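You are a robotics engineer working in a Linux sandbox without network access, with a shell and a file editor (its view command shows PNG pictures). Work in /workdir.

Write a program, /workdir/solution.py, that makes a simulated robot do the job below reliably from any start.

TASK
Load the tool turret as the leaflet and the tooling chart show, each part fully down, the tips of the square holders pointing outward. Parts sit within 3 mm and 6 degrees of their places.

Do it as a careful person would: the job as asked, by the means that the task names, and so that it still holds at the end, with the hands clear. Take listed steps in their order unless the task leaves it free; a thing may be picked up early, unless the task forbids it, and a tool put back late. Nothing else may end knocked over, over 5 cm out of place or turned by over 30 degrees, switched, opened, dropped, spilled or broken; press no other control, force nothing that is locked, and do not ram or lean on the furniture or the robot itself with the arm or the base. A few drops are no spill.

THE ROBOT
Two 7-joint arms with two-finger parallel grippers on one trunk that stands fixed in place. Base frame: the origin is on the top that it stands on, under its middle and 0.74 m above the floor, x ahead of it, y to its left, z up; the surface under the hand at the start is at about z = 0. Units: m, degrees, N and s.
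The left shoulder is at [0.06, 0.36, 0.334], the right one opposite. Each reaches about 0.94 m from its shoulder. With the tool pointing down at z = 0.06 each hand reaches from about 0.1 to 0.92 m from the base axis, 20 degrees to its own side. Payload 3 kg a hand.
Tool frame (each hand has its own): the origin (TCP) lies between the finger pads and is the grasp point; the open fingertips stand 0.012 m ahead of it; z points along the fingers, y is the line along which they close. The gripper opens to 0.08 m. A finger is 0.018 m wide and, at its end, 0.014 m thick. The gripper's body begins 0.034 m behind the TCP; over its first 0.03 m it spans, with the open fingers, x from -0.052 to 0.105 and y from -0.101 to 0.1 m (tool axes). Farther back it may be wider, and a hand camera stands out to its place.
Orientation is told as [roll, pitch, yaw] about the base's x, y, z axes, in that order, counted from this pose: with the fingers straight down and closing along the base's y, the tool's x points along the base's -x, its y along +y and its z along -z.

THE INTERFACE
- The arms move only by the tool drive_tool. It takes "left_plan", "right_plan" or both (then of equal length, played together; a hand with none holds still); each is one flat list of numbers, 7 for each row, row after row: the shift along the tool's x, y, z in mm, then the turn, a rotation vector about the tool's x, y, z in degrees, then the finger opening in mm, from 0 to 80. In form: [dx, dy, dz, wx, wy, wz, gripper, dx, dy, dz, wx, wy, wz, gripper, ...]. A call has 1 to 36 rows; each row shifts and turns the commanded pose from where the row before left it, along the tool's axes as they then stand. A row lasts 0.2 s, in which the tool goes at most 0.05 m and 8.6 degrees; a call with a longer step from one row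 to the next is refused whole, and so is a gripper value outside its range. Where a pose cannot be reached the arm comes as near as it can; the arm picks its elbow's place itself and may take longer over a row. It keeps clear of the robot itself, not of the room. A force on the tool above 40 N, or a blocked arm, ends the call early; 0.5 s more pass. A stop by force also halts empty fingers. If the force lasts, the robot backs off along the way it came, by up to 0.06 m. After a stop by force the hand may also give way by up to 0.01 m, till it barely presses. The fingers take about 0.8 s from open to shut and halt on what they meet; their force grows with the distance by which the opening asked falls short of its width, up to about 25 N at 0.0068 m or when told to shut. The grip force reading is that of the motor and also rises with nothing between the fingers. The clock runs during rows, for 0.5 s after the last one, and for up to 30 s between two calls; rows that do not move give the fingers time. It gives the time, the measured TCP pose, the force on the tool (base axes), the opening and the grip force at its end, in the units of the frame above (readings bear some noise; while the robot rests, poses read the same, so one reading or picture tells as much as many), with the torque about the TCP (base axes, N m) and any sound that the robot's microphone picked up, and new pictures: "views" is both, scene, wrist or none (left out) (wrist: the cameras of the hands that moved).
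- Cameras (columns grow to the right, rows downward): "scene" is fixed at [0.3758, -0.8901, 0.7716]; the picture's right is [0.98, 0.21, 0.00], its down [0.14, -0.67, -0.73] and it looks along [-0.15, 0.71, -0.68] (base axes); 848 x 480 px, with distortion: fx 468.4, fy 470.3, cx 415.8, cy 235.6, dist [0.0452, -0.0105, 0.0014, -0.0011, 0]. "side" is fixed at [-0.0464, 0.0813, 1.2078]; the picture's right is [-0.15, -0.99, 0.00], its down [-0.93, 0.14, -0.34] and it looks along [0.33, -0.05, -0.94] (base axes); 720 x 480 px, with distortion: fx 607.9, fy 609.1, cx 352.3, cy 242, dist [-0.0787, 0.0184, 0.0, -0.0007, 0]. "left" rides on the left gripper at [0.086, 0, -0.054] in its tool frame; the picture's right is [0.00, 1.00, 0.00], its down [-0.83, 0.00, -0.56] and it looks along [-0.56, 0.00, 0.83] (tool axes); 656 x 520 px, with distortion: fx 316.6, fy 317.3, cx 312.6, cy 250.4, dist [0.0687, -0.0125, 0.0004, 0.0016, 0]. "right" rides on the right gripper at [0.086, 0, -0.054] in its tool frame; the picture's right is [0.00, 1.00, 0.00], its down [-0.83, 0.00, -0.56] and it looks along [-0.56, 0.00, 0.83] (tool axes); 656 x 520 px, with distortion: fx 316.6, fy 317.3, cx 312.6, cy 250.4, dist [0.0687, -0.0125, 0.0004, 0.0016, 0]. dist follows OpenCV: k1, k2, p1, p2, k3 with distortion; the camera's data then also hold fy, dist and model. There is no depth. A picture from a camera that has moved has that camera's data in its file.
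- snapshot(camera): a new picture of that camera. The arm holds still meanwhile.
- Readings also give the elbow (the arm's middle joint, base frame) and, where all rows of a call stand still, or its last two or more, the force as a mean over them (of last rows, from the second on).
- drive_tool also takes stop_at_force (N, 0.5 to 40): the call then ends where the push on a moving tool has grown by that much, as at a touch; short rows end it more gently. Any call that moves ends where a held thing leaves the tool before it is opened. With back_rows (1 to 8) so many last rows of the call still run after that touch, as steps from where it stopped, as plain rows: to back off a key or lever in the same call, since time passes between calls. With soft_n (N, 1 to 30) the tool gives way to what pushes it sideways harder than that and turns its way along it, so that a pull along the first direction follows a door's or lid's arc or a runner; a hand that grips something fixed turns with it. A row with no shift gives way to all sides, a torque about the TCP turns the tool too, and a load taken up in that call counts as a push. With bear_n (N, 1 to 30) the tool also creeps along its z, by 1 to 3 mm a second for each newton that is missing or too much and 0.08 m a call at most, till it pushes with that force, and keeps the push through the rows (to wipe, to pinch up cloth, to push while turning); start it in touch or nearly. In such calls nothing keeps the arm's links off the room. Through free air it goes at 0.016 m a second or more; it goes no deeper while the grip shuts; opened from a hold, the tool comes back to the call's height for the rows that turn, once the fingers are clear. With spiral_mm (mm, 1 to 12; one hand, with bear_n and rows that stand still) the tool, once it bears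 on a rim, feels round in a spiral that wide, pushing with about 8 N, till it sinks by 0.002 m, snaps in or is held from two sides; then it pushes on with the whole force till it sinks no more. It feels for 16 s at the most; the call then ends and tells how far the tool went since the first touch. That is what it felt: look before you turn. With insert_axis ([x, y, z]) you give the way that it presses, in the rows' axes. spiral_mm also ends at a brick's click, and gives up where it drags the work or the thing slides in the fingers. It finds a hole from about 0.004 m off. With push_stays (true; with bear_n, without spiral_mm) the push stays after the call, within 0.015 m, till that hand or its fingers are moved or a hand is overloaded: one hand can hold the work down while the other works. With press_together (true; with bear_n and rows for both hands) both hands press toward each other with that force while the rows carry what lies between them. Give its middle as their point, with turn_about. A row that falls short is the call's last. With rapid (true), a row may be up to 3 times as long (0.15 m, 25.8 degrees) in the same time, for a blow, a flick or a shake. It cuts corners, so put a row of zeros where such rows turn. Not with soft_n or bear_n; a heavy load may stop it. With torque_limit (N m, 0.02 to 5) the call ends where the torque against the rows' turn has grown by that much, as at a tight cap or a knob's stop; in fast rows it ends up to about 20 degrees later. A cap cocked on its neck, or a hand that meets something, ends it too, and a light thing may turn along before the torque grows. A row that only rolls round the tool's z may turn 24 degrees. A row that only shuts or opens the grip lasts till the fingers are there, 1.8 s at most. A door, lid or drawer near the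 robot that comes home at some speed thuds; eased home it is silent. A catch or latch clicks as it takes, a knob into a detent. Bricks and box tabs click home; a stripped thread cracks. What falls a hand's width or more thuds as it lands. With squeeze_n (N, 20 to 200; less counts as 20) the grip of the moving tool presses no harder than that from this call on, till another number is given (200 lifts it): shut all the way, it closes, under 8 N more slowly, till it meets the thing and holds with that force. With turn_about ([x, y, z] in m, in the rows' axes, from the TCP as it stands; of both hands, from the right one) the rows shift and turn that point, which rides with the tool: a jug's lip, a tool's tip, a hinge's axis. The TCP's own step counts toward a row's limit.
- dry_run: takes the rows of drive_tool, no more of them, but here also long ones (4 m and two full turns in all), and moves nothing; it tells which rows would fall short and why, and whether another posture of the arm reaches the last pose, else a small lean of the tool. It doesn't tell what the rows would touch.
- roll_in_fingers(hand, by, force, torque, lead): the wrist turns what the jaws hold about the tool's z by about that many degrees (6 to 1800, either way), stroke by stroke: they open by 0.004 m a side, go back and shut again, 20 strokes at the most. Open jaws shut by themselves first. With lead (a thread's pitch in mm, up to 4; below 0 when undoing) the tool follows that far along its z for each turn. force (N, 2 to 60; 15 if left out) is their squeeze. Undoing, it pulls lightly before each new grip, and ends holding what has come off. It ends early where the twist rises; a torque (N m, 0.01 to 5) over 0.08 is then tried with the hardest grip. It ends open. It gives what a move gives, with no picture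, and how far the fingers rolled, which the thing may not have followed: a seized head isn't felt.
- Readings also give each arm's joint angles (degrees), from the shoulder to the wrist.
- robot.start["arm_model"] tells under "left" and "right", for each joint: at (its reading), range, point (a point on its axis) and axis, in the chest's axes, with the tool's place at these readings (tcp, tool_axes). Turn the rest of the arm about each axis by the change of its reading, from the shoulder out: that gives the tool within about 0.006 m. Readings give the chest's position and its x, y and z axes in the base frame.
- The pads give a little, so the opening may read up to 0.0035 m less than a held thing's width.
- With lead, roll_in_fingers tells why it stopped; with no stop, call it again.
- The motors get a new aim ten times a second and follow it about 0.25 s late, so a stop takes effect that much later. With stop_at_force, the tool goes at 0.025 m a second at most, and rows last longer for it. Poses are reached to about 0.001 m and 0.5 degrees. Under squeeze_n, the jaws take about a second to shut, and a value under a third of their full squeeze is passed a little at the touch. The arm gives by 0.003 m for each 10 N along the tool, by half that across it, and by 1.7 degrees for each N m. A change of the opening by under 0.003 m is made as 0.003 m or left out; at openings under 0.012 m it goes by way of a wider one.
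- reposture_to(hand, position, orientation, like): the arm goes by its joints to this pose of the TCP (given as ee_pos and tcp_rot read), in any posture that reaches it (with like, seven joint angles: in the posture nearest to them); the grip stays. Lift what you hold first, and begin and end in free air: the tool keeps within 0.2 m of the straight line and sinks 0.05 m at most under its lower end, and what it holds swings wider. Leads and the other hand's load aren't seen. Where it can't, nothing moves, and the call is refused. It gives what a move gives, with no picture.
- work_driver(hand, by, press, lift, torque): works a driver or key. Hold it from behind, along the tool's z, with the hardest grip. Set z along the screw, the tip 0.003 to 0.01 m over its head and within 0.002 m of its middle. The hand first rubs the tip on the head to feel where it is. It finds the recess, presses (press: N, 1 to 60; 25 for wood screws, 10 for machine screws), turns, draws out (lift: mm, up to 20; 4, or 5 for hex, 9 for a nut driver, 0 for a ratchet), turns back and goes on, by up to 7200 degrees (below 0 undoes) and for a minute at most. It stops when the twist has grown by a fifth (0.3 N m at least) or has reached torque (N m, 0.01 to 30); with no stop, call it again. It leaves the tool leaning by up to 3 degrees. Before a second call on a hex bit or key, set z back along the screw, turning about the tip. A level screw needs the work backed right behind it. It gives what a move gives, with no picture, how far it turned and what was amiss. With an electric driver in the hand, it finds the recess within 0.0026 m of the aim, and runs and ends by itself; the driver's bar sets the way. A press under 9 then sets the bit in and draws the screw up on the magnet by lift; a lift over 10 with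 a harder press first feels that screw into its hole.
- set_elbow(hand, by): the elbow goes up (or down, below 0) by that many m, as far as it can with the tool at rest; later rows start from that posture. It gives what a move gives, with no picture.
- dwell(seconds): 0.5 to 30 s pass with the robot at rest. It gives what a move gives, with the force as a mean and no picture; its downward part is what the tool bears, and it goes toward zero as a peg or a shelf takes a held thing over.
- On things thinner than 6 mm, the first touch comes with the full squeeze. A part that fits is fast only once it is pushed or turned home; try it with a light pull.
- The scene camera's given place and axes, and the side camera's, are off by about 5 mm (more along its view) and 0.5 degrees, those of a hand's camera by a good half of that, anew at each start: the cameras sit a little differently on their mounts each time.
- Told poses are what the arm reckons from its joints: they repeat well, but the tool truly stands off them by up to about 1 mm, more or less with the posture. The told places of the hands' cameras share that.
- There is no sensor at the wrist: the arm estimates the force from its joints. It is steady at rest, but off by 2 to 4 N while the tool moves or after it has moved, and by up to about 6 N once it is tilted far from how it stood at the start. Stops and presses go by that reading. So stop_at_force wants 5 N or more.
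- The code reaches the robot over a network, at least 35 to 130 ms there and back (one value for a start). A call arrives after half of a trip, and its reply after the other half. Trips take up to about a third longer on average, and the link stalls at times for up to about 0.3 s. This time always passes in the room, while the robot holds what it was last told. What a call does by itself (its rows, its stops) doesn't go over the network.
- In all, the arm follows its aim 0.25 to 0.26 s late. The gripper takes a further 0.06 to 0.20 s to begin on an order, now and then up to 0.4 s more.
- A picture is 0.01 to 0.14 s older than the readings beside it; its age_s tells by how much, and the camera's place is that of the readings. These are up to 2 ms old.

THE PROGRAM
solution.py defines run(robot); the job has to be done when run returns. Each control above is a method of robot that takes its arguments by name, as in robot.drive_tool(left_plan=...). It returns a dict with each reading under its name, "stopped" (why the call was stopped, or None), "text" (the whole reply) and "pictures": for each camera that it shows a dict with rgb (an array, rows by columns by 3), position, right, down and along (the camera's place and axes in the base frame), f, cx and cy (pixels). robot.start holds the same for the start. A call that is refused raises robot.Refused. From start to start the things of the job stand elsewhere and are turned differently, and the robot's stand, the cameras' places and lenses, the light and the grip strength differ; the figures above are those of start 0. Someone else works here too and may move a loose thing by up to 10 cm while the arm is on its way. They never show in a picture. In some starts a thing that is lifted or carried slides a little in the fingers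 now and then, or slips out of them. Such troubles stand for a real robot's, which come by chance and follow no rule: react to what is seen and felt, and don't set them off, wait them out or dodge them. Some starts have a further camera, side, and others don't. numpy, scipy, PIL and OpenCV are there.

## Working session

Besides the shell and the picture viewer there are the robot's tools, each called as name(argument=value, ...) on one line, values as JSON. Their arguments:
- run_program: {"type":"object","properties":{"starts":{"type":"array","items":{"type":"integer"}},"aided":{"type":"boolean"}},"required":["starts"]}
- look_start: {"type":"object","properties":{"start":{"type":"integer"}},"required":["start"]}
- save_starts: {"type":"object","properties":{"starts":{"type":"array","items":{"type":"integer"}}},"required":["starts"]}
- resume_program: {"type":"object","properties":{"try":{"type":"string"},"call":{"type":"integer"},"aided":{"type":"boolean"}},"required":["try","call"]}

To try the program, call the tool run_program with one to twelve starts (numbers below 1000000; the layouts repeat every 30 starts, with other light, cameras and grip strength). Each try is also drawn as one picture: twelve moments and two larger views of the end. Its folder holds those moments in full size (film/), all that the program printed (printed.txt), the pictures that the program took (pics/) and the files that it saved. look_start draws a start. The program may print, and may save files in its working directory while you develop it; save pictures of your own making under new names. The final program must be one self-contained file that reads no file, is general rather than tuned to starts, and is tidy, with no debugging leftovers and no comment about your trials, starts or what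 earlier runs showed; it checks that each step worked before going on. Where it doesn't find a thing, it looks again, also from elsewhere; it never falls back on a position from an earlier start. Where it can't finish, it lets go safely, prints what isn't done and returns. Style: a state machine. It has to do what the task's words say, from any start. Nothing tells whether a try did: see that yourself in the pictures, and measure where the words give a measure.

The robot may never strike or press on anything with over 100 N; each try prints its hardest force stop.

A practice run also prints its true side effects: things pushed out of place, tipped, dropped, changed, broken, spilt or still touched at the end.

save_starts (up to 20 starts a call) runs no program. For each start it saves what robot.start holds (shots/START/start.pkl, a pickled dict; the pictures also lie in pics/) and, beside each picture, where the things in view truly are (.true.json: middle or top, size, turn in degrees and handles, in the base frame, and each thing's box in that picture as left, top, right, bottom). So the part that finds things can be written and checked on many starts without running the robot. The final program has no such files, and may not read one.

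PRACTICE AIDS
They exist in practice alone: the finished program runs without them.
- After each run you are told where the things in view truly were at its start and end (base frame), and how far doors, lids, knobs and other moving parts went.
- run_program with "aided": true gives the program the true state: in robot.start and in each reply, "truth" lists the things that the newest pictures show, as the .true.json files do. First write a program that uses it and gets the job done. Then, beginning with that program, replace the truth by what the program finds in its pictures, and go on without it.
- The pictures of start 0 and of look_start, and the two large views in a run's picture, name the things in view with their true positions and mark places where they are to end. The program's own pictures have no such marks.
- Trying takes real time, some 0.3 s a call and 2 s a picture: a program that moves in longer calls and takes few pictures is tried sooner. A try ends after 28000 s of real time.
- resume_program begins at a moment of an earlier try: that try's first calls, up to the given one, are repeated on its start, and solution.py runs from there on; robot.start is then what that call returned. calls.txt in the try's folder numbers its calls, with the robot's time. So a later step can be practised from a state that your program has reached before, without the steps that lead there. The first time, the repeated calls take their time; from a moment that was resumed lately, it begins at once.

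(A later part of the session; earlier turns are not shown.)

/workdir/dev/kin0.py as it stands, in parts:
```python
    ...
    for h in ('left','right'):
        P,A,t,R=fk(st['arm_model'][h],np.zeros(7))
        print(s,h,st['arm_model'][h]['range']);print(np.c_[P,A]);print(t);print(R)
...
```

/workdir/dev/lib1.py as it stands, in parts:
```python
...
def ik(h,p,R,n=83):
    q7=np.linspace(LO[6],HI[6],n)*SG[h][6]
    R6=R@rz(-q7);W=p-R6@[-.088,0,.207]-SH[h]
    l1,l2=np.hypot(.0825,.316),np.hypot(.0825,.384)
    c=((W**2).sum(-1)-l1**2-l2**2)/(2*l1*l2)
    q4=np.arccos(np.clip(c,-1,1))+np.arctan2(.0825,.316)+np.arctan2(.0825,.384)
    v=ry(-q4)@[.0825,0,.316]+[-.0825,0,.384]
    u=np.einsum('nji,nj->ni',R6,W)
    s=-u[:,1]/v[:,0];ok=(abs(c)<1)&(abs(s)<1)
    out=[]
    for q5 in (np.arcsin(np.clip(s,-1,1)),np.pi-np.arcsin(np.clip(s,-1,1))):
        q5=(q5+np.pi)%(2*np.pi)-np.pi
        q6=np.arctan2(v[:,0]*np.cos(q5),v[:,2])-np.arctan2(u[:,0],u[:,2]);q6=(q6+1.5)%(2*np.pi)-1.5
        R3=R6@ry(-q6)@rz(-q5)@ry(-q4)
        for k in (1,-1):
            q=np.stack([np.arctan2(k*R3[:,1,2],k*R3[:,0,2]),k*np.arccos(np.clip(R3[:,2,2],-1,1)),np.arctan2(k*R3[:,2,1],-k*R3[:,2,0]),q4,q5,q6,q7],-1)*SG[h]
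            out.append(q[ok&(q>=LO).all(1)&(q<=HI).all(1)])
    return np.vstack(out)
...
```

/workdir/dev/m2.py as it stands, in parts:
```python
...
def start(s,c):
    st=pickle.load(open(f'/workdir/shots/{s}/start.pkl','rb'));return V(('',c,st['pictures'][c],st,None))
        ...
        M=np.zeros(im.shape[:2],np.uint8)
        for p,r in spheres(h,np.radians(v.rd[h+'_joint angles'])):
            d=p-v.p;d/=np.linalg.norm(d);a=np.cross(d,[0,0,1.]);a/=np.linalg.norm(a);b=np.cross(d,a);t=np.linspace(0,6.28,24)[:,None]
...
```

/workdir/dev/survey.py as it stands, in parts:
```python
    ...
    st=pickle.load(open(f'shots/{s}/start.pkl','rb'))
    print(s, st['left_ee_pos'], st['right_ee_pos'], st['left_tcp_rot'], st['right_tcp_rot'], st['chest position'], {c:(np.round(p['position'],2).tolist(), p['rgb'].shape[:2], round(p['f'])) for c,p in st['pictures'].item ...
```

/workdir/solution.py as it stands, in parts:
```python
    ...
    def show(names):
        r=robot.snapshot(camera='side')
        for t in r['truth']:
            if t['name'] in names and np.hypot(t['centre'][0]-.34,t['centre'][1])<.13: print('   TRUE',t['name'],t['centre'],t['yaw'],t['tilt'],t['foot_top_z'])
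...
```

View /workdir/view/a.png

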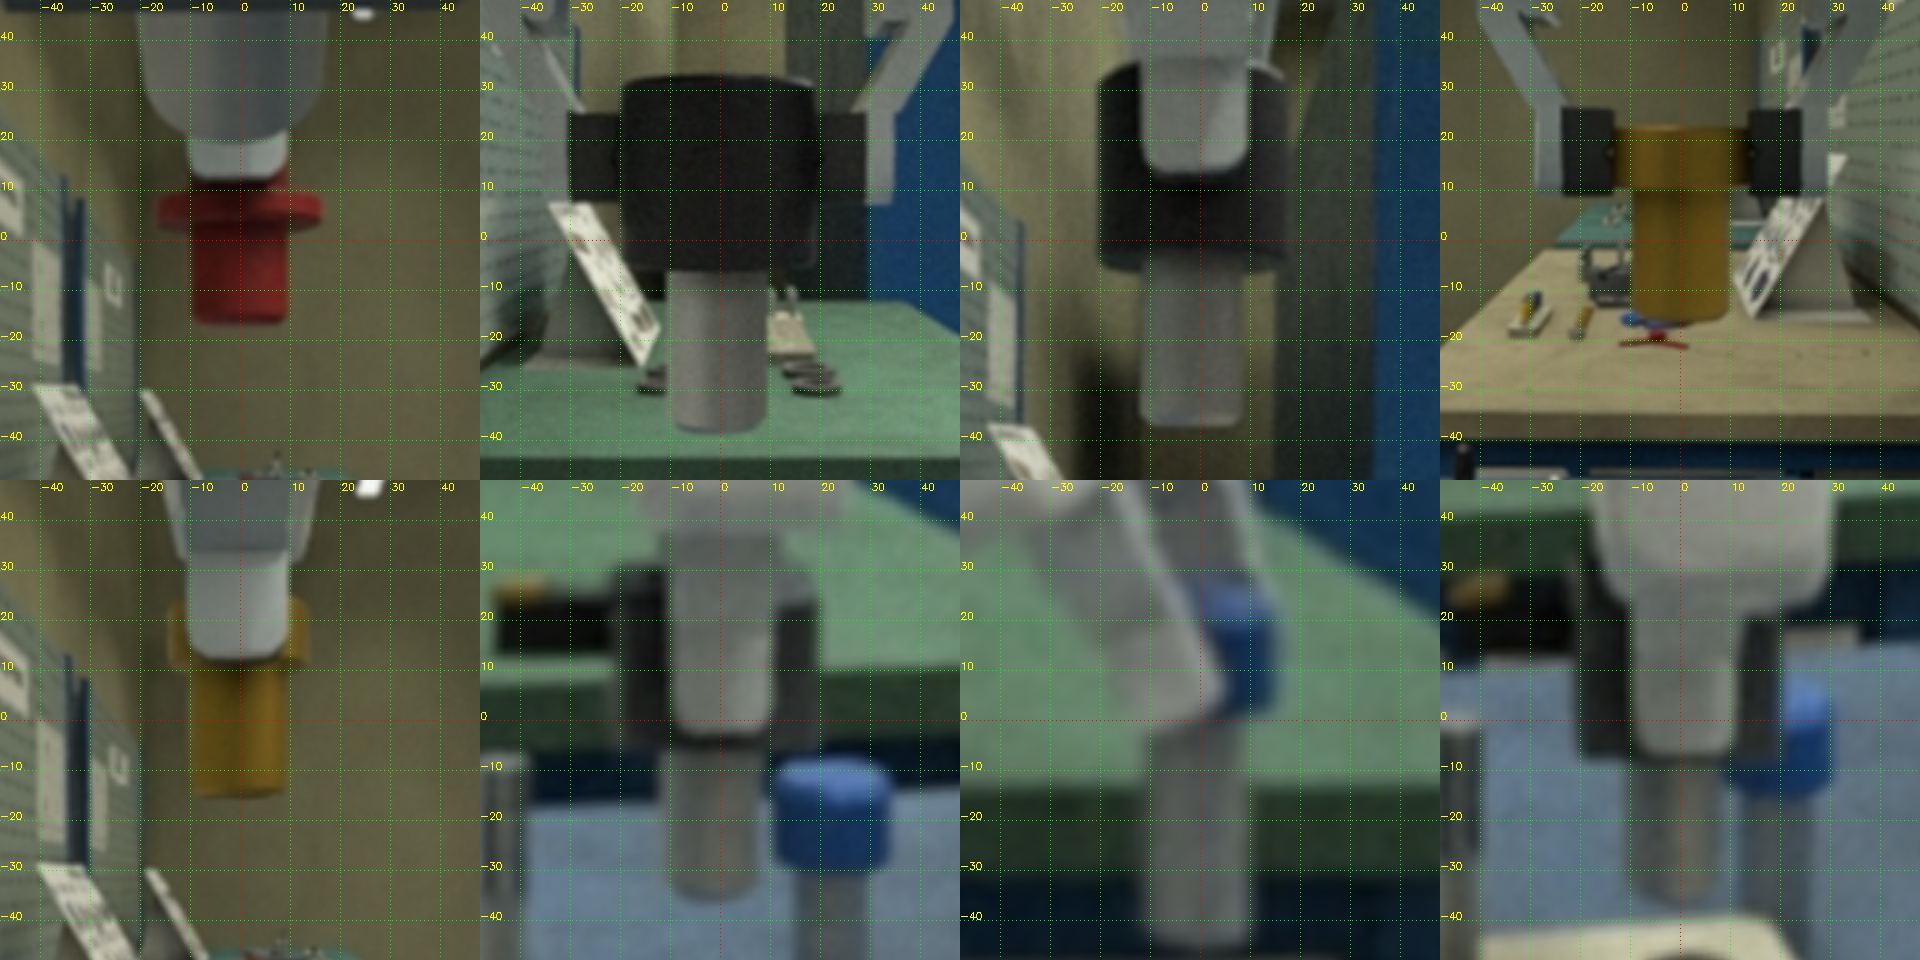

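View /workdir/view/b.png

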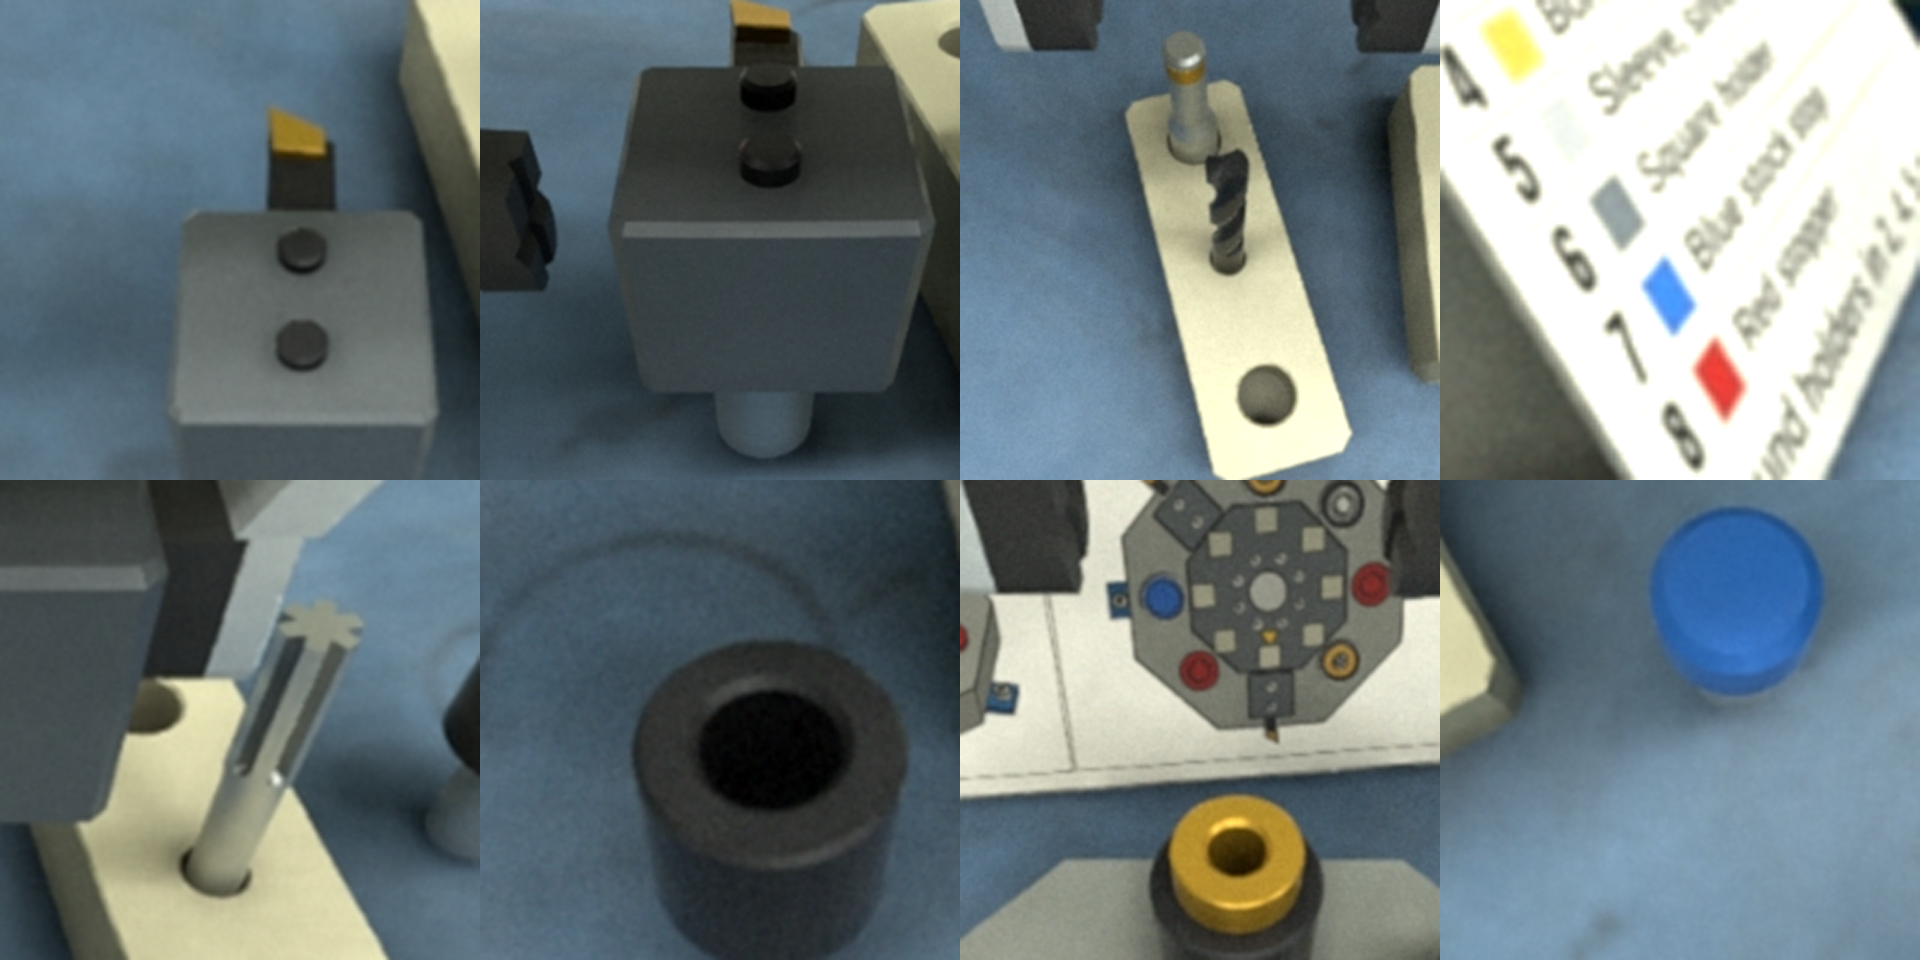

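```bash
mkdir -p /workdir/src; cd /workdir/src; cat > p0_head.py <<'E'
"""Load the tool turret as the leaflet and the tooling chart show.

The hand cameras survey the bench and are calibrated on the turret. A state machine then takes
the leaflet's steps in order: it plans a carry, looks closely, grips, measures the part in the
fingers, sets it down, and checks the result. Lengths are in metres, angles in radians.
"""
import copy
import enum
import functools
import itertools
from collections import namedtuple

import cv2
import numpy as np
from scipy import ndimage
from scipy.optimize import least_squares
from scipy.spatial.transform import Rotation

E
cat > p1_geometry.py <<'E'

# ---------------------------------------------------------------------------------- geometry

X, Y, Z = np.eye(3)
rad = np.radians


def turn(axis, angle):
    """Rotation matrices about the x (0), y (1) or z (2) axis; angle may be an array."""
    angle = np.asarray(angle, float)
    i, j = (axis + 1) % 3, (axis + 2) % 3
    out = np.zeros(angle.shape + (3, 3))
    out[..., axis, axis] = 1
    out[..., i, i] = out[..., j, j] = np.cos(angle)
    out[..., j, i] = np.sin(angle)
    out[..., i, j] = -out[..., j, i]
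    return out


def frame(place=(0, 0, 0), axes=np.eye(3)):
    """Homogeneous poses from places and rotation matrices, which broadcast."""
    place, axes = np.asarray(place, float), np.asarray(axes, float)
    out = np.zeros(np.broadcast_shapes(place.shape[:-1], axes.shape[:-2]) + (4, 4))
    out[..., :3, :3], out[..., :3, 3], out[..., 3, 3] = axes, place, 1
    return out


def spun(angle):
    return frame(axes=turn(2, angle))


def inverse(pose):
    axes = np.swapaxes(pose[..., :3, :3], -1, -2)
    return frame(-(axes @ pose[..., :3, 3:])[..., 0], axes)


def apply(pose, points):
    return points @ np.swapaxes(pose[..., :3, :3], -1, -2) + pose[..., None, :3, 3]


def shifted(pose, by):
    return frame(by) @ pose


def twist(six):
    """The poses given by a shift and a rotation vector."""
    six = np.asarray(six, float)
    return frame(six[..., :3], Rotation.from_rotvec(six[..., 3:]).as_matrix())


def rotvec(axes):
    return Rotation.from_matrix(axes).as_rotvec()


def norm(vectors):
    return np.sqrt((np.asarray(vectors) ** 2).sum(-1))


def angle_between(a, b):
    return np.arccos(np.clip(np.dot(a, b) / norm(a) / norm(b), -1, 1))


def between(start, end, count):
    """count poses on the straight way from start (left out) to end."""
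    share = np.arange(1, count + 1)[:, None] / count
    swing = Rotation.from_rotvec(share * rotvec(start[:3, :3].T @ end[:3, :3])).as_matrix()
    return frame(start[:3, 3] + share * (end[:3, 3] - start[:3, 3]), start[:3, :3] @ swing)


def circle(radius, count=32, phase=0.0):
    angles = phase + np.arange(count) * 2 * np.pi / count
    return radius * np.c_[np.cos(angles), np.sin(angles)]


def oblong(x0, x1, y0, y1, cut=0.0):
    """Corners of a rectangle, anticlockwise, with the corners cut off by so much."""
    if not cut:
        return np.array([(x1, y0), (x1, y1), (x0, y1), (x0, y0)])
    return np.array([(x1, y0 + cut), (x1, y1 - cut), (x1 - cut, y1), (x0 + cut, y1),
                     (x0, y1 - cut), (x0, y0 + cut), (x0 + cut, y0), (x1 - cut, y0)])


def at_height(corners, z):
    return np.c_[corners, np.full(len(corners), z)]


class Solid:
    """A cylinder (section: a radius) or a convex prism (section: corners) in its own frame."""

    def __init__(self, section, low, high, colour=None, bevels=(0.0, 0.0), pose=np.eye(4)):
        self.round = np.isscalar(section)
        self.corners = circle(section, 48) if self.round else np.asarray(section, float)
        self.radius = norm(self.corners).max()
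        self.low, self.high, self.colour, self.bevels = low, high, colour, bevels
        self.pose, self.inward = pose, inverse(pose)
        sides = np.roll(self.corners, -1, 0) - self.corners
        self.normals = np.c_[sides[:, 1], -sides[:, 0]] / norm(sides)[:, None]
        self.offsets = (self.normals * self.corners).sum(1)
        points = self.vertices()
        self.middle = (points.min(0) + points.max(0)) / 2
        self.size = norm(points - self.middle).max()

    def vertices(self):
        rings = []
        for z, bevel, way in zip((self.low, self.high), self.bevels, (1, -1)):
            rings.append(at_height(self.corners, z + way * bevel))
            if bevel:
                rings.append(at_height(self.corners * (1 - bevel / self.offsets.min()), z))
        return apply(self.pose, np.vstack(rings))

    def surface(self, spacing):
        """Points all over the surface."""
        def steps(a, b):
            return np.linspace(a, b, int(np.ceil(np.max(norm(np.atleast_1d(b - a))) / spacing)) + 1)
        if self.round:
            rim = circle(self.radius, max(8, int(2 * np.pi * self.radius / spacing)))
        else:
            rim = np.vstack([steps(a, b)[:-1] for a, b in zip(self.corners, np.roll(self.corners, -1, 0))])
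        grid = np.array(list(itertools.product(*map(steps, rim.min(0), rim.max(0)))))
        grid = grid[self._sideways(grid) < -spacing / 3]
        layers = [at_height(rim, z) for z in steps(self.low, self.high)]
        return apply(self.pose, np.vstack(layers + [at_height(grid, self.low), at_height(grid, self.high)]))

    def _sideways(self, points):
        if self.round:
            return np.hypot(points[..., 0], points[..., 1]) - self.radius
        return functools.reduce(np.maximum, (points[..., 0] * n[0] + points[..., 1] * n[1] - offset
                                             for n, offset in zip(self.normals, self.offsets)))

    def distance(self, points):
        points = apply(self.inward, points)
        side = self._sideways(points)
        end = np.maximum(self.low - points[..., 2], points[..., 2] - self.high)
        return np.where((side > 0) & (end > 0), np.hypot(side, end), np.maximum(side, end))

    def entry(self, origin, rays, grown=0.0):
        """How far along the rays the solid begins; inf where they miss it."""
        origin, rays = apply(self.inward, origin), rays @ self.pose[:3, :3] + 1e-12
        ends = [(z - origin[..., 2]) / rays[..., 2] for z in (self.low - grown, self.high + grown)]
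        near, far = np.minimum(*ends), np.maximum(*ends)
        (ox, oy), (rx, ry) = (origin[..., 0], origin[..., 1]), (rays[..., 0], rays[..., 1])
        if self.round:
            a, b = rx * rx + ry * ry, ox * rx + oy * ry
            square = b * b - a * (ox * ox + oy * oy - (self.radius + grown) ** 2)
            root = np.sqrt(np.maximum(square, 0))
            near, far = np.maximum(near, (-b - root) / a), np.minimum(far, (-b + root) / a)
        else:
            for (nx, ny), offset in zip(self.normals, self.offsets):
                rate = rx * nx + ry * ny
                reach = (offset + grown - ox * nx - oy * ny) / rate
                near = np.where(rate < 0, np.maximum(near, reach), near)
                far = np.where(rate > 0, np.minimum(far, reach), far)
        return np.where((near < far) & (near > 0), near, np.inf)


def box(x0, x1, y0, y1, low, high, colour=None):
    return Solid(oblong(x0, x1, y0, y1), low, high, colour)


def profile_xz(corners, half_width, colour=None):
    """A prism whose section lies in the x-z plane."""
    return Solid(corners, -half_width, half_width, colour, pose=frame(axes=turn(0, np.pi / 2)))

E
cat > p2_things.py <<'E'

# ---------------------------------------------------------------------- the things of the job

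Mark = namedtuple("Mark", "solid points")                 # a flat outline on the top of a solid
Socket = namedtuple("Socket", "x y top floor radius")
Hold = namedtuple("Hold", "width heights spins offsets", defaults=((0,), (0.0,)))


class Kind:
    """The shape of a sort of thing. Its z axis points up when it stands, from its foot at 0."""

    def __init__(self, name, solids, marks=(), sockets=(), holds=(), lying=(), symmetric=True):
        self.name, self.solids, self.marks, self.sockets = name, solids, marks, sockets
        self.holds, self.symmetric = holds, symmetric
        self.lying = [turn(1, rad(tilt)) @ turn(2, rad(spin)) for tilt, spin in lying]
        self.vertices = np.vstack([solid.vertices() for solid in solids])
        self.length = self.vertices[:, 2].max()
        self.middle = Z * self.length / 2
        self.size = norm(self.vertices - self.middle).max()
        self.shank = solids[0]

    @functools.cached_property
    def surface(self):
        return np.vstack([solid.surface(0.008) for solid in self.solids])

    def resting(self, xy, axes, level=0.0):
        """Poses with the middle over xy and the lowest point at that level."""
        axes, xy = np.asarray(axes), np.asarray(xy)
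        place = np.zeros(np.broadcast_shapes(xy.shape[:-1], axes.shape[:-2]) + (3,))
        place[..., :2] = xy - (axes @ self.middle)[..., :2]
        place[..., 2] = level - (axes[..., 2, :] @ self.vertices.T).min(-1)
        return frame(place, axes)


def ring(solid, radius, z, xy=(0, 0)):
    return Mark(solid, at_height(circle(radius) + xy, z))


def shank(length, colour="steel", radius=0.01):
    return Solid(radius, 0, length, colour, (0.001, 0))


ROUND = Kind("round holder", [shank(0.032), Solid(0.0195, 0.032, 0.068, "black", (0.001, 0.0015))],
             marks=[ring(1, 0.0108, 0.0665)], sockets=[Socket(0, 0, 0.068, 0.038, 0.0108)],
             holds=[Hold(0.039, (0.054, 0.06, 0.046)), Hold(0.02, (0.012,))], lying=[(90, 0)])
SQUARE = Kind("square holder",
              [shank(0.032), Solid(oblong(-0.02, 0.02, -0.02, 0.02, 0.0015), 0.032, 0.062, "grey", (0.001, 0.0015)),
               box(0.02, 0.04, -0.006, 0.006, 0.045, 0.056, "black"),
               Solid([(0.034, -0.005), (0.04, -0.005), (0.044, 0.005), (0.034, 0.005)], 0.056, 0.059, "gold")],
              marks=[ring(1, 0.004, 0.064, (x, 0)) for x in (-0.009, 0.009)],
              holds=[Hold(0.04, (0.049, 0.055), (0, 180)), Hold(0.04, (0.037, 0.047), (90, 270), (0.016, 0.019, 0.022))],
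              lying=[(90, 180), (90, 90), (90, 270), (90, 0)][1:], symmetric=False)
STOPPER = Kind("red stopper", [shank(0.02, "red"), Solid(0.017, 0.02, 0.024, "red", (0.0005, 0.001)),
                               Solid(0.0095, 0.024, 0.044, "red", (0, 0.0015))],
               holds=[Hold(0.019, (0.036, 0.039, 0.042)), Hold(0.02, (0.008, 0.005, 0.002))],
               lying=[(70, 0), (111, 0)])
SLEEVE = Kind("sleeve", [shank(0.026, "gold"), Solid(0.014, 0.026, 0.038, "gold", (0.0005, 0.001))],
              marks=[ring(1, 0.0068, 0.037)], sockets=[Socket(0, 0, 0.038, -0.004, 0.0068)],
              holds=[Hold(0.028, (0.0375, 0.041, 0.033), offsets=(0.0, 0.003)), Hold(0.02, (0.008,))], lying=[(81, 0)])
STOP = Kind("stock stop", [shank(0.044), Solid(0.016, 0.044, 0.068, "blue", (0.001, 0.002))],
            holds=[Hold(0.032, (0.056, 0.062)), Hold(0.02, (0.012,))], lying=[(83, 0)])
DRILL = Kind("twist drill", [Solid(0.006, 0, 0.116, "black", (0.001, 0.003))],
             holds=[Hold(0.012, (0.091, 0.1, 0.075), offsets=(0.0, 0.008))], lying=[(90, 0)])
REAMER = Kind("reamer", [shank(0.05, radius=0.006), Solid(0.0065, 0.05, 0.09, "steel")],
              holds=[Hold(0.013, (0.066, 0.076), offsets=(0.0, 0.008))], lying=[(90, 0)])
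BORING_BAR = Kind("boring bar", [Solid(0.01, 0, 0.046, "steel", (0.001, 0.003)), Solid(0.007, 0.046, 0.078, "steel"),
                                 Solid(0.007, 0.078, 0.085, "gold"), Solid(0.007, 0.085, 0.092, "steel", (0, 0.001))],
                  holds=[Hold(0.014, (0.068, 0.078), offsets=(0.0, 0.004))], lying=[(90, 0)])
PARTS = {ROUND: 4, SQUARE: 2, STOPPER: 2, SLEEVE: 2, STOP: 1, DRILL: 1, REAMER: 1, BORING_BAR: 1}

# The leaflet's steps 2 to 5 with the chart's stations, numbered anticlockwise from the arrow.
STEPS = [[(SQUARE, 1), (SQUARE, 6), (STOPPER, 3), (STOPPER, 8)],
         [(ROUND, 2), (ROUND, 4), (ROUND, 5), (ROUND, 7)],
         [(SLEEVE, 2), (SLEEVE, 5)],
         [(STOP, 7), (BORING_BAR, 4), (REAMER, 5), (DRILL, 2)]]

DECK, HUB = 0.056, 0.066
STATIONS = circle(0.086, 8, np.pi)
LABELS = circle(0.053, 8, np.pi)
ARROW = np.array([(-0.043, 0.0), (-0.032, -0.008), (-0.032, 0.008)])


def octagon(across):
    return circle(across / 2 / np.cos(np.pi / 8), 8, np.pi / 8)


TURRET = Kind("turret", [Solid(octagon(0.228), 0, DECK, "grey"), Solid(octagon(0.132), DECK, HUB, "grey"),
                         box(-0.013, 0.013, -0.135, 0.135, 0, 0.008, "blue")],
              marks=[Mark(0, at_height(octagon(0.228), DECK))] + [ring(0, 0.011, DECK, xy) for xy in STATIONS]
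              + [Mark(1, at_height(oblong(-0.009, 0.009, -0.009, 0.009) + xy, HUB)) for xy in LABELS],
              sockets=[Socket(x, y, DECK, 0.018, 0.0108) for x, y in STATIONS], symmetric=False)


def stand(name, length, width, height, holes):
    top = oblong(-length / 2, length / 2, -width / 2, width / 2, 0.005)
    return Kind(name, [Solid(top, 0, height, "cream")], symmetric=False,
                marks=[Mark(0, at_height(top, height))] + [ring(0, r, height, (x, y)) for x, y, r in holes],
                sockets=[Socket(x, y, height, 0.004, r) for x, y, r in holes])


def board(name, width):
    return Kind(name, [profile_xz([(-0.097, 0), (0.097, 0), (0.097, 0.265), (0.088, 0.265)], width / 2, "paper")],
                symmetric=False)


HOLDER_STAND = stand("holder stand", 0.132, 0.132, 0.038,
                     [(x, y, 0.011) for x in (-0.038, 0.038) for y in (-0.038, 0.038)])
TOOL_STAND = stand("tool stand", 0.162, 0.052, 0.032, [(-0.055, 0, 0.011), (0, 0, 0.007), (0.055, 0, 0.011)])
LEAFLET, CHART = board("leaflet", 0.42), board("tooling chart", 0.34)
BACK_WALL = Kind("back wall", [box(0, 0.1, -1.2, 1.2, 0, 0.8)], symmetric=False)
MAST = Kind("camera mast", [Solid(0.052, 0, 0.08), box(-0.115, 0.078, -0.034, 0.034, 0.07, 0.105),
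                            Solid(0.028, 0, 0.9, pose=frame((0, 0, 0.1), turn(1, rad(-11))))], symmetric=False)
FOOT = Kind("arm's foot", [Solid(0.073, 0, 0.06), Solid(0.064, 0.06, 0.15),
                           Solid(oblong(-0.157, 0.025, -0.097, 0.097, 0.01), 0, 0.022),
                           Solid(oblong(-0.13, 0.03, -0.088, 0.088, 0.025), 0.022, 0.11)], symmetric=False)


class Thing:
    """A thing at a pose in the base frame."""

    def __init__(self, kind, pose):
        self.kind, self.pose = kind, pose

    @property
    def middle(self):
        return self.pose[:3, :3] @ self.kind.middle + self.pose[:3, 3]

    @property
    def axis(self):
        return self.pose[:3, 2]

    def distance(self, points):
        local = apply(inverse(self.pose), points)
        return np.min([solid.distance(local) for solid in self.kind.solids], 0)

    def entry(self, origin, rays, grown=0.0, without=None):
        origin, rays = apply(inverse(self.pose), origin[None]), rays @ self.pose[:3, :3]
        return functools.reduce(np.minimum, (solid.entry(origin, rays, grown) for i, solid
                                             in enumerate(self.kind.solids) if i != without), np.full(len(rays), np.inf))

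    def seat(self, socket, kind):
        """The pose of a part of that kind when it is fully down in the socket."""
        wide = [solid.low for solid in kind.solids if solid.radius > socket.radius]
        depth = min([socket.top - socket.floor] + wide)
        return self.pose @ frame((socket.x, socket.y, socket.top - depth))


def clearance(things, points, radii=0.0, enough=0.05):
    """The least gap, at most `enough`, from each set of balls (sets, balls, 3) to things and bench."""
    gaps = np.minimum((points[..., 2] - radii).min(-1), enough)
    low, high = points.min(-2), points.max(-2)
    reach = enough + np.max(radii)
    for thing in things:
        outside = np.maximum(np.maximum(low - thing.middle, thing.middle - high), 0)
        near = norm(outside) < thing.kind.size + reach
        if near.any():
            gaps[near] = np.minimum(gaps[near], (thing.distance(points[near]) - radii).min(-1))
    return gaps

E
cat > p3_arm.py <<'E'

# ---------------------------------------------------------------------------------- the robot

DOWN = np.diag([-1.0, 1.0, -1.0])                         # the tool's axes at roll = pitch = yaw = 0
CAMERA = frame((0.086, 0, -0.054), turn(1, rad(-34.2)) @ turn(2, np.pi / 2))
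WIDEST = 0.08
PAD = 0.003                                               # the pads' middle lies so far ahead of the TCP
HAND_BODY = [Solid(oblong(-0.023, 0.023, -0.104, 0.104, 0.006), -0.125, -0.034),
             box(-0.053, -0.02, -0.019, 0.019, -0.08, -0.043),
             profile_xz([(0.098, -0.046), (0.072, -0.064), (0.086, -0.083), (0.112, -0.066)][::-1], 0.014),
             profile_xz([(0.03, -0.087), (0.03, -0.098), (0.08, -0.077), (0.076, -0.066)], 0.006),
             Solid(0.046, -0.16, -0.105), box(-0.03, 0.03, -0.1, 0.1, -0.152, -0.108)]
BODY_POINTS = np.vstack([solid.surface(spacing) for solid, spacing
                         in zip(HAND_BODY, (0.011, 0.01, 0.01, 0.012, 0.018, 0.025))])
HAND_BALLS = np.array([(0, y, z) for y in (-0.075, -0.025, 0.025, 0.075) for z in (-0.06, -0.115)]
                      + [(0.09, 0, -0.064), (0.05, 0, -0.08), (-0.03, 0, -0.06), (0, -0.04, -0.01), (0, 0.04, -0.01)])
HAND_RADII = np.array([0.038] * 8 + [0.025, 0.025, 0.032, 0.03, 0.03])

# Balls that fill the right arm's links: the joint, from, to, radius. The left arm is its mirror image.
LINKS = [(0, (0, 0, -0.19), (0, 0, -0.12), 0.058), (0, (0, -0.02, -0.09), (0, -0.07, 0), 0.06),
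         (1, (0, 0.07, 0), (0, 0.02, 0.09), 0.06), (1, (0, 0, 0.12), (0, 0, 0.23), 0.06),
         (2, (0, 0, 0.24), (0.0825, 0.052, 0.316), 0.061), (3, (0, -0.052, 0), (-0.0825, 0, 0.09), 0.061),
         (4, (0, 0, -0.28), (0, 0, -0.215), 0.058), (4, (0, 0.04, -0.18), (0, 0.085, -0.09), 0.04),
         (4, (0, 0.08, -0.03), (0, 0.06, 0), 0.052), (5, (0, 0, 0), (-0.088, 0, 0), 0.05),
         (5, (-0.088, 0, -0.045), (-0.088, 0, 0.06), 0.047)]
BALL_JOINT = np.repeat([link[0] for link in LINKS], 3)
BALL_PLACE = np.vstack([np.linspace(link[1], link[2], 3) for link in LINKS])
BALL_RADII = np.r_[np.repeat([link[3] for link in LINKS], 3), HAND_RADII]
TRUNK, FOREARM, HAND = slice(0, 12), slice(21, None), slice(len(BALL_JOINT), None)
UPPER_ARM, LOWER_ARM, WRIST = np.array([0.0825, 0, 0.316]), np.array([-0.0825, 0, 0.384]), np.array([-0.088, 0, 0.207])


def fingers(opening):
    """The solids of both fingers in the tool frame."""
    solids = []
    for side in (turn(2, np.pi / 2), turn(2, -np.pi / 2)):
        pose = frame(side @ (X * opening / 2), side @ turn(0, np.pi / 2))
        solids += [Solid([(0, -0.006), (0.0145, -0.006), (0.0145, 0.012), (0, 0.012)], -0.009, 0.009, pose=pose),
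                   Solid([(0.006, -0.034), (0.027, -0.034), (0.027, -0.027), (0.0145, -0.006), (0.004, -0.006)],
                         -0.0105, 0.0105, pose=pose)]
    return solids


@functools.cache
def finger_points(opening):
    return np.vstack([solid.surface(0.006) for solid in fingers(opening)])


def tool_axes(pitch, yaw):
    return turn(2, yaw) @ turn(1, pitch) @ DOWN


def looking(target, distance, yaw, dip):
    """The tool pose whose camera looks at the target, toward yaw and so far below the horizon."""
    axes = tool_axes(dip - rad(55.8), yaw) @ CAMERA[:3, :3]
    return frame(target - distance * axes[:, 2], axes) @ inverse(CAMERA)


class Arm:
    """Kinematics and state of one arm."""

    def __init__(self, name, start):
        model = start["arm_model"][name]
        self.name = name
        self.side = 1 if name == "left" else -1
        self.shoulder = np.add(start["chest position"], model["point"][0])
        self.low, self.high = rad(model["range"]).T
        self.signs = np.array([-self.side, 1] * 3 + [-self.side])
        self.mirror = np.array([1, -self.side, 1])
        self.mount = np.eye(4)                            # correction of the camera's told pose
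        self.asked = WIDEST                               # the opening last asked for
        self.read(start)

    def read(self, reply):
        def value(key):
            return np.array(reply[f"{self.name}_{key}"], float)
        self.pose = frame(value("ee_pos"), Rotation.from_euler("xyz", value("tcp_rot"), True).as_matrix() @ DOWN)
        self.joints, self.force, self.opening = rad(value("joint angles")), value("force"), float(value("width"))

    def chain(self, joints):
        """Origins and axes of the seven links; the last is the tool."""
        angles = np.moveaxis(joints * self.signs, -1, 0)
        axes = list(itertools.accumulate((turn(2 - i % 2, a) for i, a in enumerate(angles)), np.matmul))
        elbow = self.shoulder + axes[2] @ UPPER_ARM
        wrist = elbow + axes[3] @ LOWER_ARM
        shoulder = np.broadcast_to(self.shoulder, elbow.shape)
        return np.stack([shoulder] * 3 + [elbow, wrist, wrist, wrist + axes[5] @ WRIST], -2), np.stack(axes, -3)

    def tool(self, joints):
        origins, axes = self.chain(joints)
        return frame(origins[..., 6, :], axes[..., 6, :, :])

    def balls(self, joints):
        origins, axes = self.chain(joints)
        links = origins[..., BALL_JOINT, :] + np.einsum("...kij,kj->...ki", axes[..., BALL_JOINT, :, :],
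                                                       BALL_PLACE * self.mirror)
        return np.concatenate([links, apply(frame(origins[..., 6, :], axes[..., 6, :, :]), HAND_BALLS)], -2)

    def slack(self, joints):
        """How far each joint is from its nearer end."""
        return np.minimum(joints - self.low, self.high - joints)

    def postures(self, pose, count=110):
        """Joint angles that reach the pose, for a sweep of the last joint."""
        q7 = np.linspace(self.low[6], self.high[6], count) * self.signs[6]
        hand = pose[:3, :3] @ turn(2, -q7)
        span = pose[:3, 3] - hand @ WRIST - self.shoulder
        bend = (norm(span) ** 2 - UPPER_ARM @ UPPER_ARM - LOWER_ARM @ LOWER_ARM) / (2 * norm(UPPER_ARM) * norm(LOWER_ARM))
        q4 = np.arccos(np.clip(bend, -1, 1)) + angle_between(UPPER_ARM, LOWER_ARM)
        in_forearm = turn(1, -q4) @ UPPER_ARM + LOWER_ARM
        in_hand = np.einsum("nji,nj->ni", hand, span)
        sine = -in_hand[:, 1] / in_forearm[:, 0]
        valid = (abs(bend) < 1) & (abs(sine) < 1)
        first = np.arcsin(np.clip(sine, -1, 1))
        found = []
        for q5 in (first, np.copysign(np.pi, first) - first):
            q6 = np.arctan2(in_forearm[:, 0] * np.cos(q5), in_forearm[:, 2]) - np.arctan2(in_hand[:, 0], in_hand[:, 2])
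            q6 = (q6 + np.pi / 2) % (2 * np.pi) - np.pi / 2
            upper = hand @ turn(1, -q6) @ turn(2, -q5) @ turn(1, -q4)
            for way in (1, -1):
                joints = self.signs * np.c_[np.arctan2(way * upper[:, 1, 2], way * upper[:, 0, 2]),
                                            way * np.arccos(np.clip(upper[:, 2, 2], -1, 1)),
                                            np.arctan2(way * upper[:, 2, 1], -way * upper[:, 2, 0]), q4, q5, q6, q7]
                found.append(joints[valid & (self.slack(joints).min(1) > rad(1))])
        return np.vstack(found)

    def follow(self, joints, poses):
        """The joint angles along a way of the tool, from each of the given postures, with least motion."""
        path = []
        for pose in poses:
            for _ in range(2):
                origins, axes = self.chain(joints)
                lines = np.stack([axes[..., i, :, 2 - i % 2] for i in range(7)], -2) * self.signs[:, None]
                jacobian = np.concatenate([np.cross(lines, origins[..., 6:, :] - origins), lines], -1)
                error = np.concatenate([pose[:3, 3] - origins[..., 6, :],
                                        rotvec(pose[:3, :3] @ np.swapaxes(axes[..., 6, :, :], -1, -2))], -1)
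                square = np.swapaxes(jacobian, -1, -2) @ jacobian + 1e-6 * np.eye(6)
                joints = joints + (jacobian @ np.linalg.solve(square, error[..., None]))[..., 0]
            path.append(joints)
        return np.stack(path, -2)

    def own_gap(self, balls):
        """The gap between the forearm and hand and the arm's own shoulder."""
        gaps = norm(balls[..., FOREARM, None, :] - balls[..., None, TRUNK, :])
        return (gaps - BALL_RADII[FOREARM, None] - BALL_RADII[TRUNK]).min((-1, -2))

E
cat > /workdir/dev/t1.py <<'E'
import pickle
src=''.join(open(f'/workdir/src/{n}.py').read() for n in ('p0_head','p1_geometry','p2_things','p3_arm'))
exec(src)
np.set_printoptions(precision=3,suppress=True,linewidth=170)
st=pickle.load(open('/workdir/shots/0/start.pkl','rb'))
A={h:Arm(h,st) for h in ('left','right')}
print(A['left'].tool(A['left'].joints)-A['left'].pose, len(BODY_POINTS), len(finger_points(0.05)), CAMERA)
for s in HAND_BODY+fingers(0.04)+LEAFLET.solids+SQUARE.solids: print(s.distance(s.middle[None]),end=' ')
print()
def gap(h,q):
    a=A[h];b=a.balls(rad(np.array(q,float)));f=Thing(FOOT,frame([.06,a.shoulder[1],0]))
    return a.own_gap(b), (f.distance(b[FOREARM])-BALL_RADII[FOREARM]).min()
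for tag,h,q in [('ref','left',[-49,-66,58,171,76,53,-51]),('ref','right',[47,-91,-81,174,-81,92,-49]),('ref','left',[41,-69,-76,170,-73,71,-43]),('ok','left',[42,-71,-67,169,-57,88,31]),('ok','right',[26,-71,-79,170,-59,92,43]),('drv','right',[38.4,-11.1,-82.9,173.7,-28.2,36.3,15.1]),('drv','left',[44.3,-81,-61.3,173.7,-56.6,89.1,38.8]),('drv','right',[10.0,-40.7,-57.0,173.2,-37.1,67.0,24.0]),('drv','left',[38.8,-30.1,-70.1,173.4,-50.7,46.5,19.8])]:
    print(tag,np.array(gap(h,q)))
def path(h,a,b):
    q=rad(np.linspace(a,b,21));T=A[h].tool(q);p=T[:,:3,3];d=(p[-1]-p[0])/norm(p[-1]-p[0]);off=norm(np.cross(p-p[0],d)).max()
    return 'off %.3f sink %.3f gap %.3f'%(off,min(p[0,2],p[-1,2])-p[:,2].min(),A[h].own_gap(A[h].balls(q)).min())
H=[-12,-33,-2,146,-1,67,-13]
print('ref',path('right',[93.7,-16.8,-74,159.2,146.2,-29.9,-119.5],[31,-14,10,139,3,55,-51]))
print('ok ',path('right',H,[93,-15,-74,159,149,-29,-123]))
print('ok ',path('right',[93.7,-16.8,-74,159.2,146.2,-29.9,-119.5],[47,-23,-25,157,81,49,-129]))
print('ref',path('right',[10,-40.7,-57,173.2,-37.1,67,24],[-1,-3,36,124,16,80,29]))
print('ref',path('right',[10,-40.7,-57,173.2,-37.1,67,24],[52,21,10,113,-16,70,-19]))
print('ok ',path('right',[10,-40.7,-57,173.2,-37.1,67,24],H))
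print('ref',path('right',H,[47,-91,-81,174,-81,92,-49]))
print('ref',path('left',H,[41,-69,-76,170,-73,71,-43]))
print('ok ',path('right',H,[26,-71,-79,170,-59,92,43]))
E
python3 /workdir/dev/t1.py
```

```text
[[ 0.    -0.    -0.002 -0.   ]
 [ 0.    -0.    -0.     0.   ]
 [ 0.002 -0.     0.    -0.   ]
 [ 0.     0.     0.     0.   ]] 1022 356 [[ 0.    -0.827 -0.562  0.086]
 [ 1.     0.     0.     0.   ]
 [ 0.    -0.562  0.827 -0.054]
 [ 0.     0.     0.     1.   ]]
[-0.023] [-0.016] [0.016] [-0.005] [-0.027] [-0.022] [-0.007] [-0.006] [-0.007] [-0.006] [-0.004] [-0.01] [-0.015] [-0.005] [-0.001] 
ref [0.066 0.19 ]
ref [-0.046  0.099]
ref [-0.017  0.125]
ok [0.014 0.133]
ok [-0.003  0.092]
drv [0.016 0.051]
drv [0.002 0.13 ]
drv [0.034 0.093]
drv [0.001 0.08 ]
ref off 0.141 sink 0.000 gap 0.045
ok  off 0.175 sink 0.000 gap 0.044
ok  off 0.097 sink 0.002 gap 0.045
ref off 0.152 sink 0.000 gap 0.034
ref off 0.221 sink 0.000 gap 0.034
ok  off 0.050 sink 0.000 gap 0.034
ref off 0.111 sink 0.000 gap -0.046
ref off 0.086 sink 0.000 gap -0.017
ok  off 0.088 sink 0.000 gap -0.003
```

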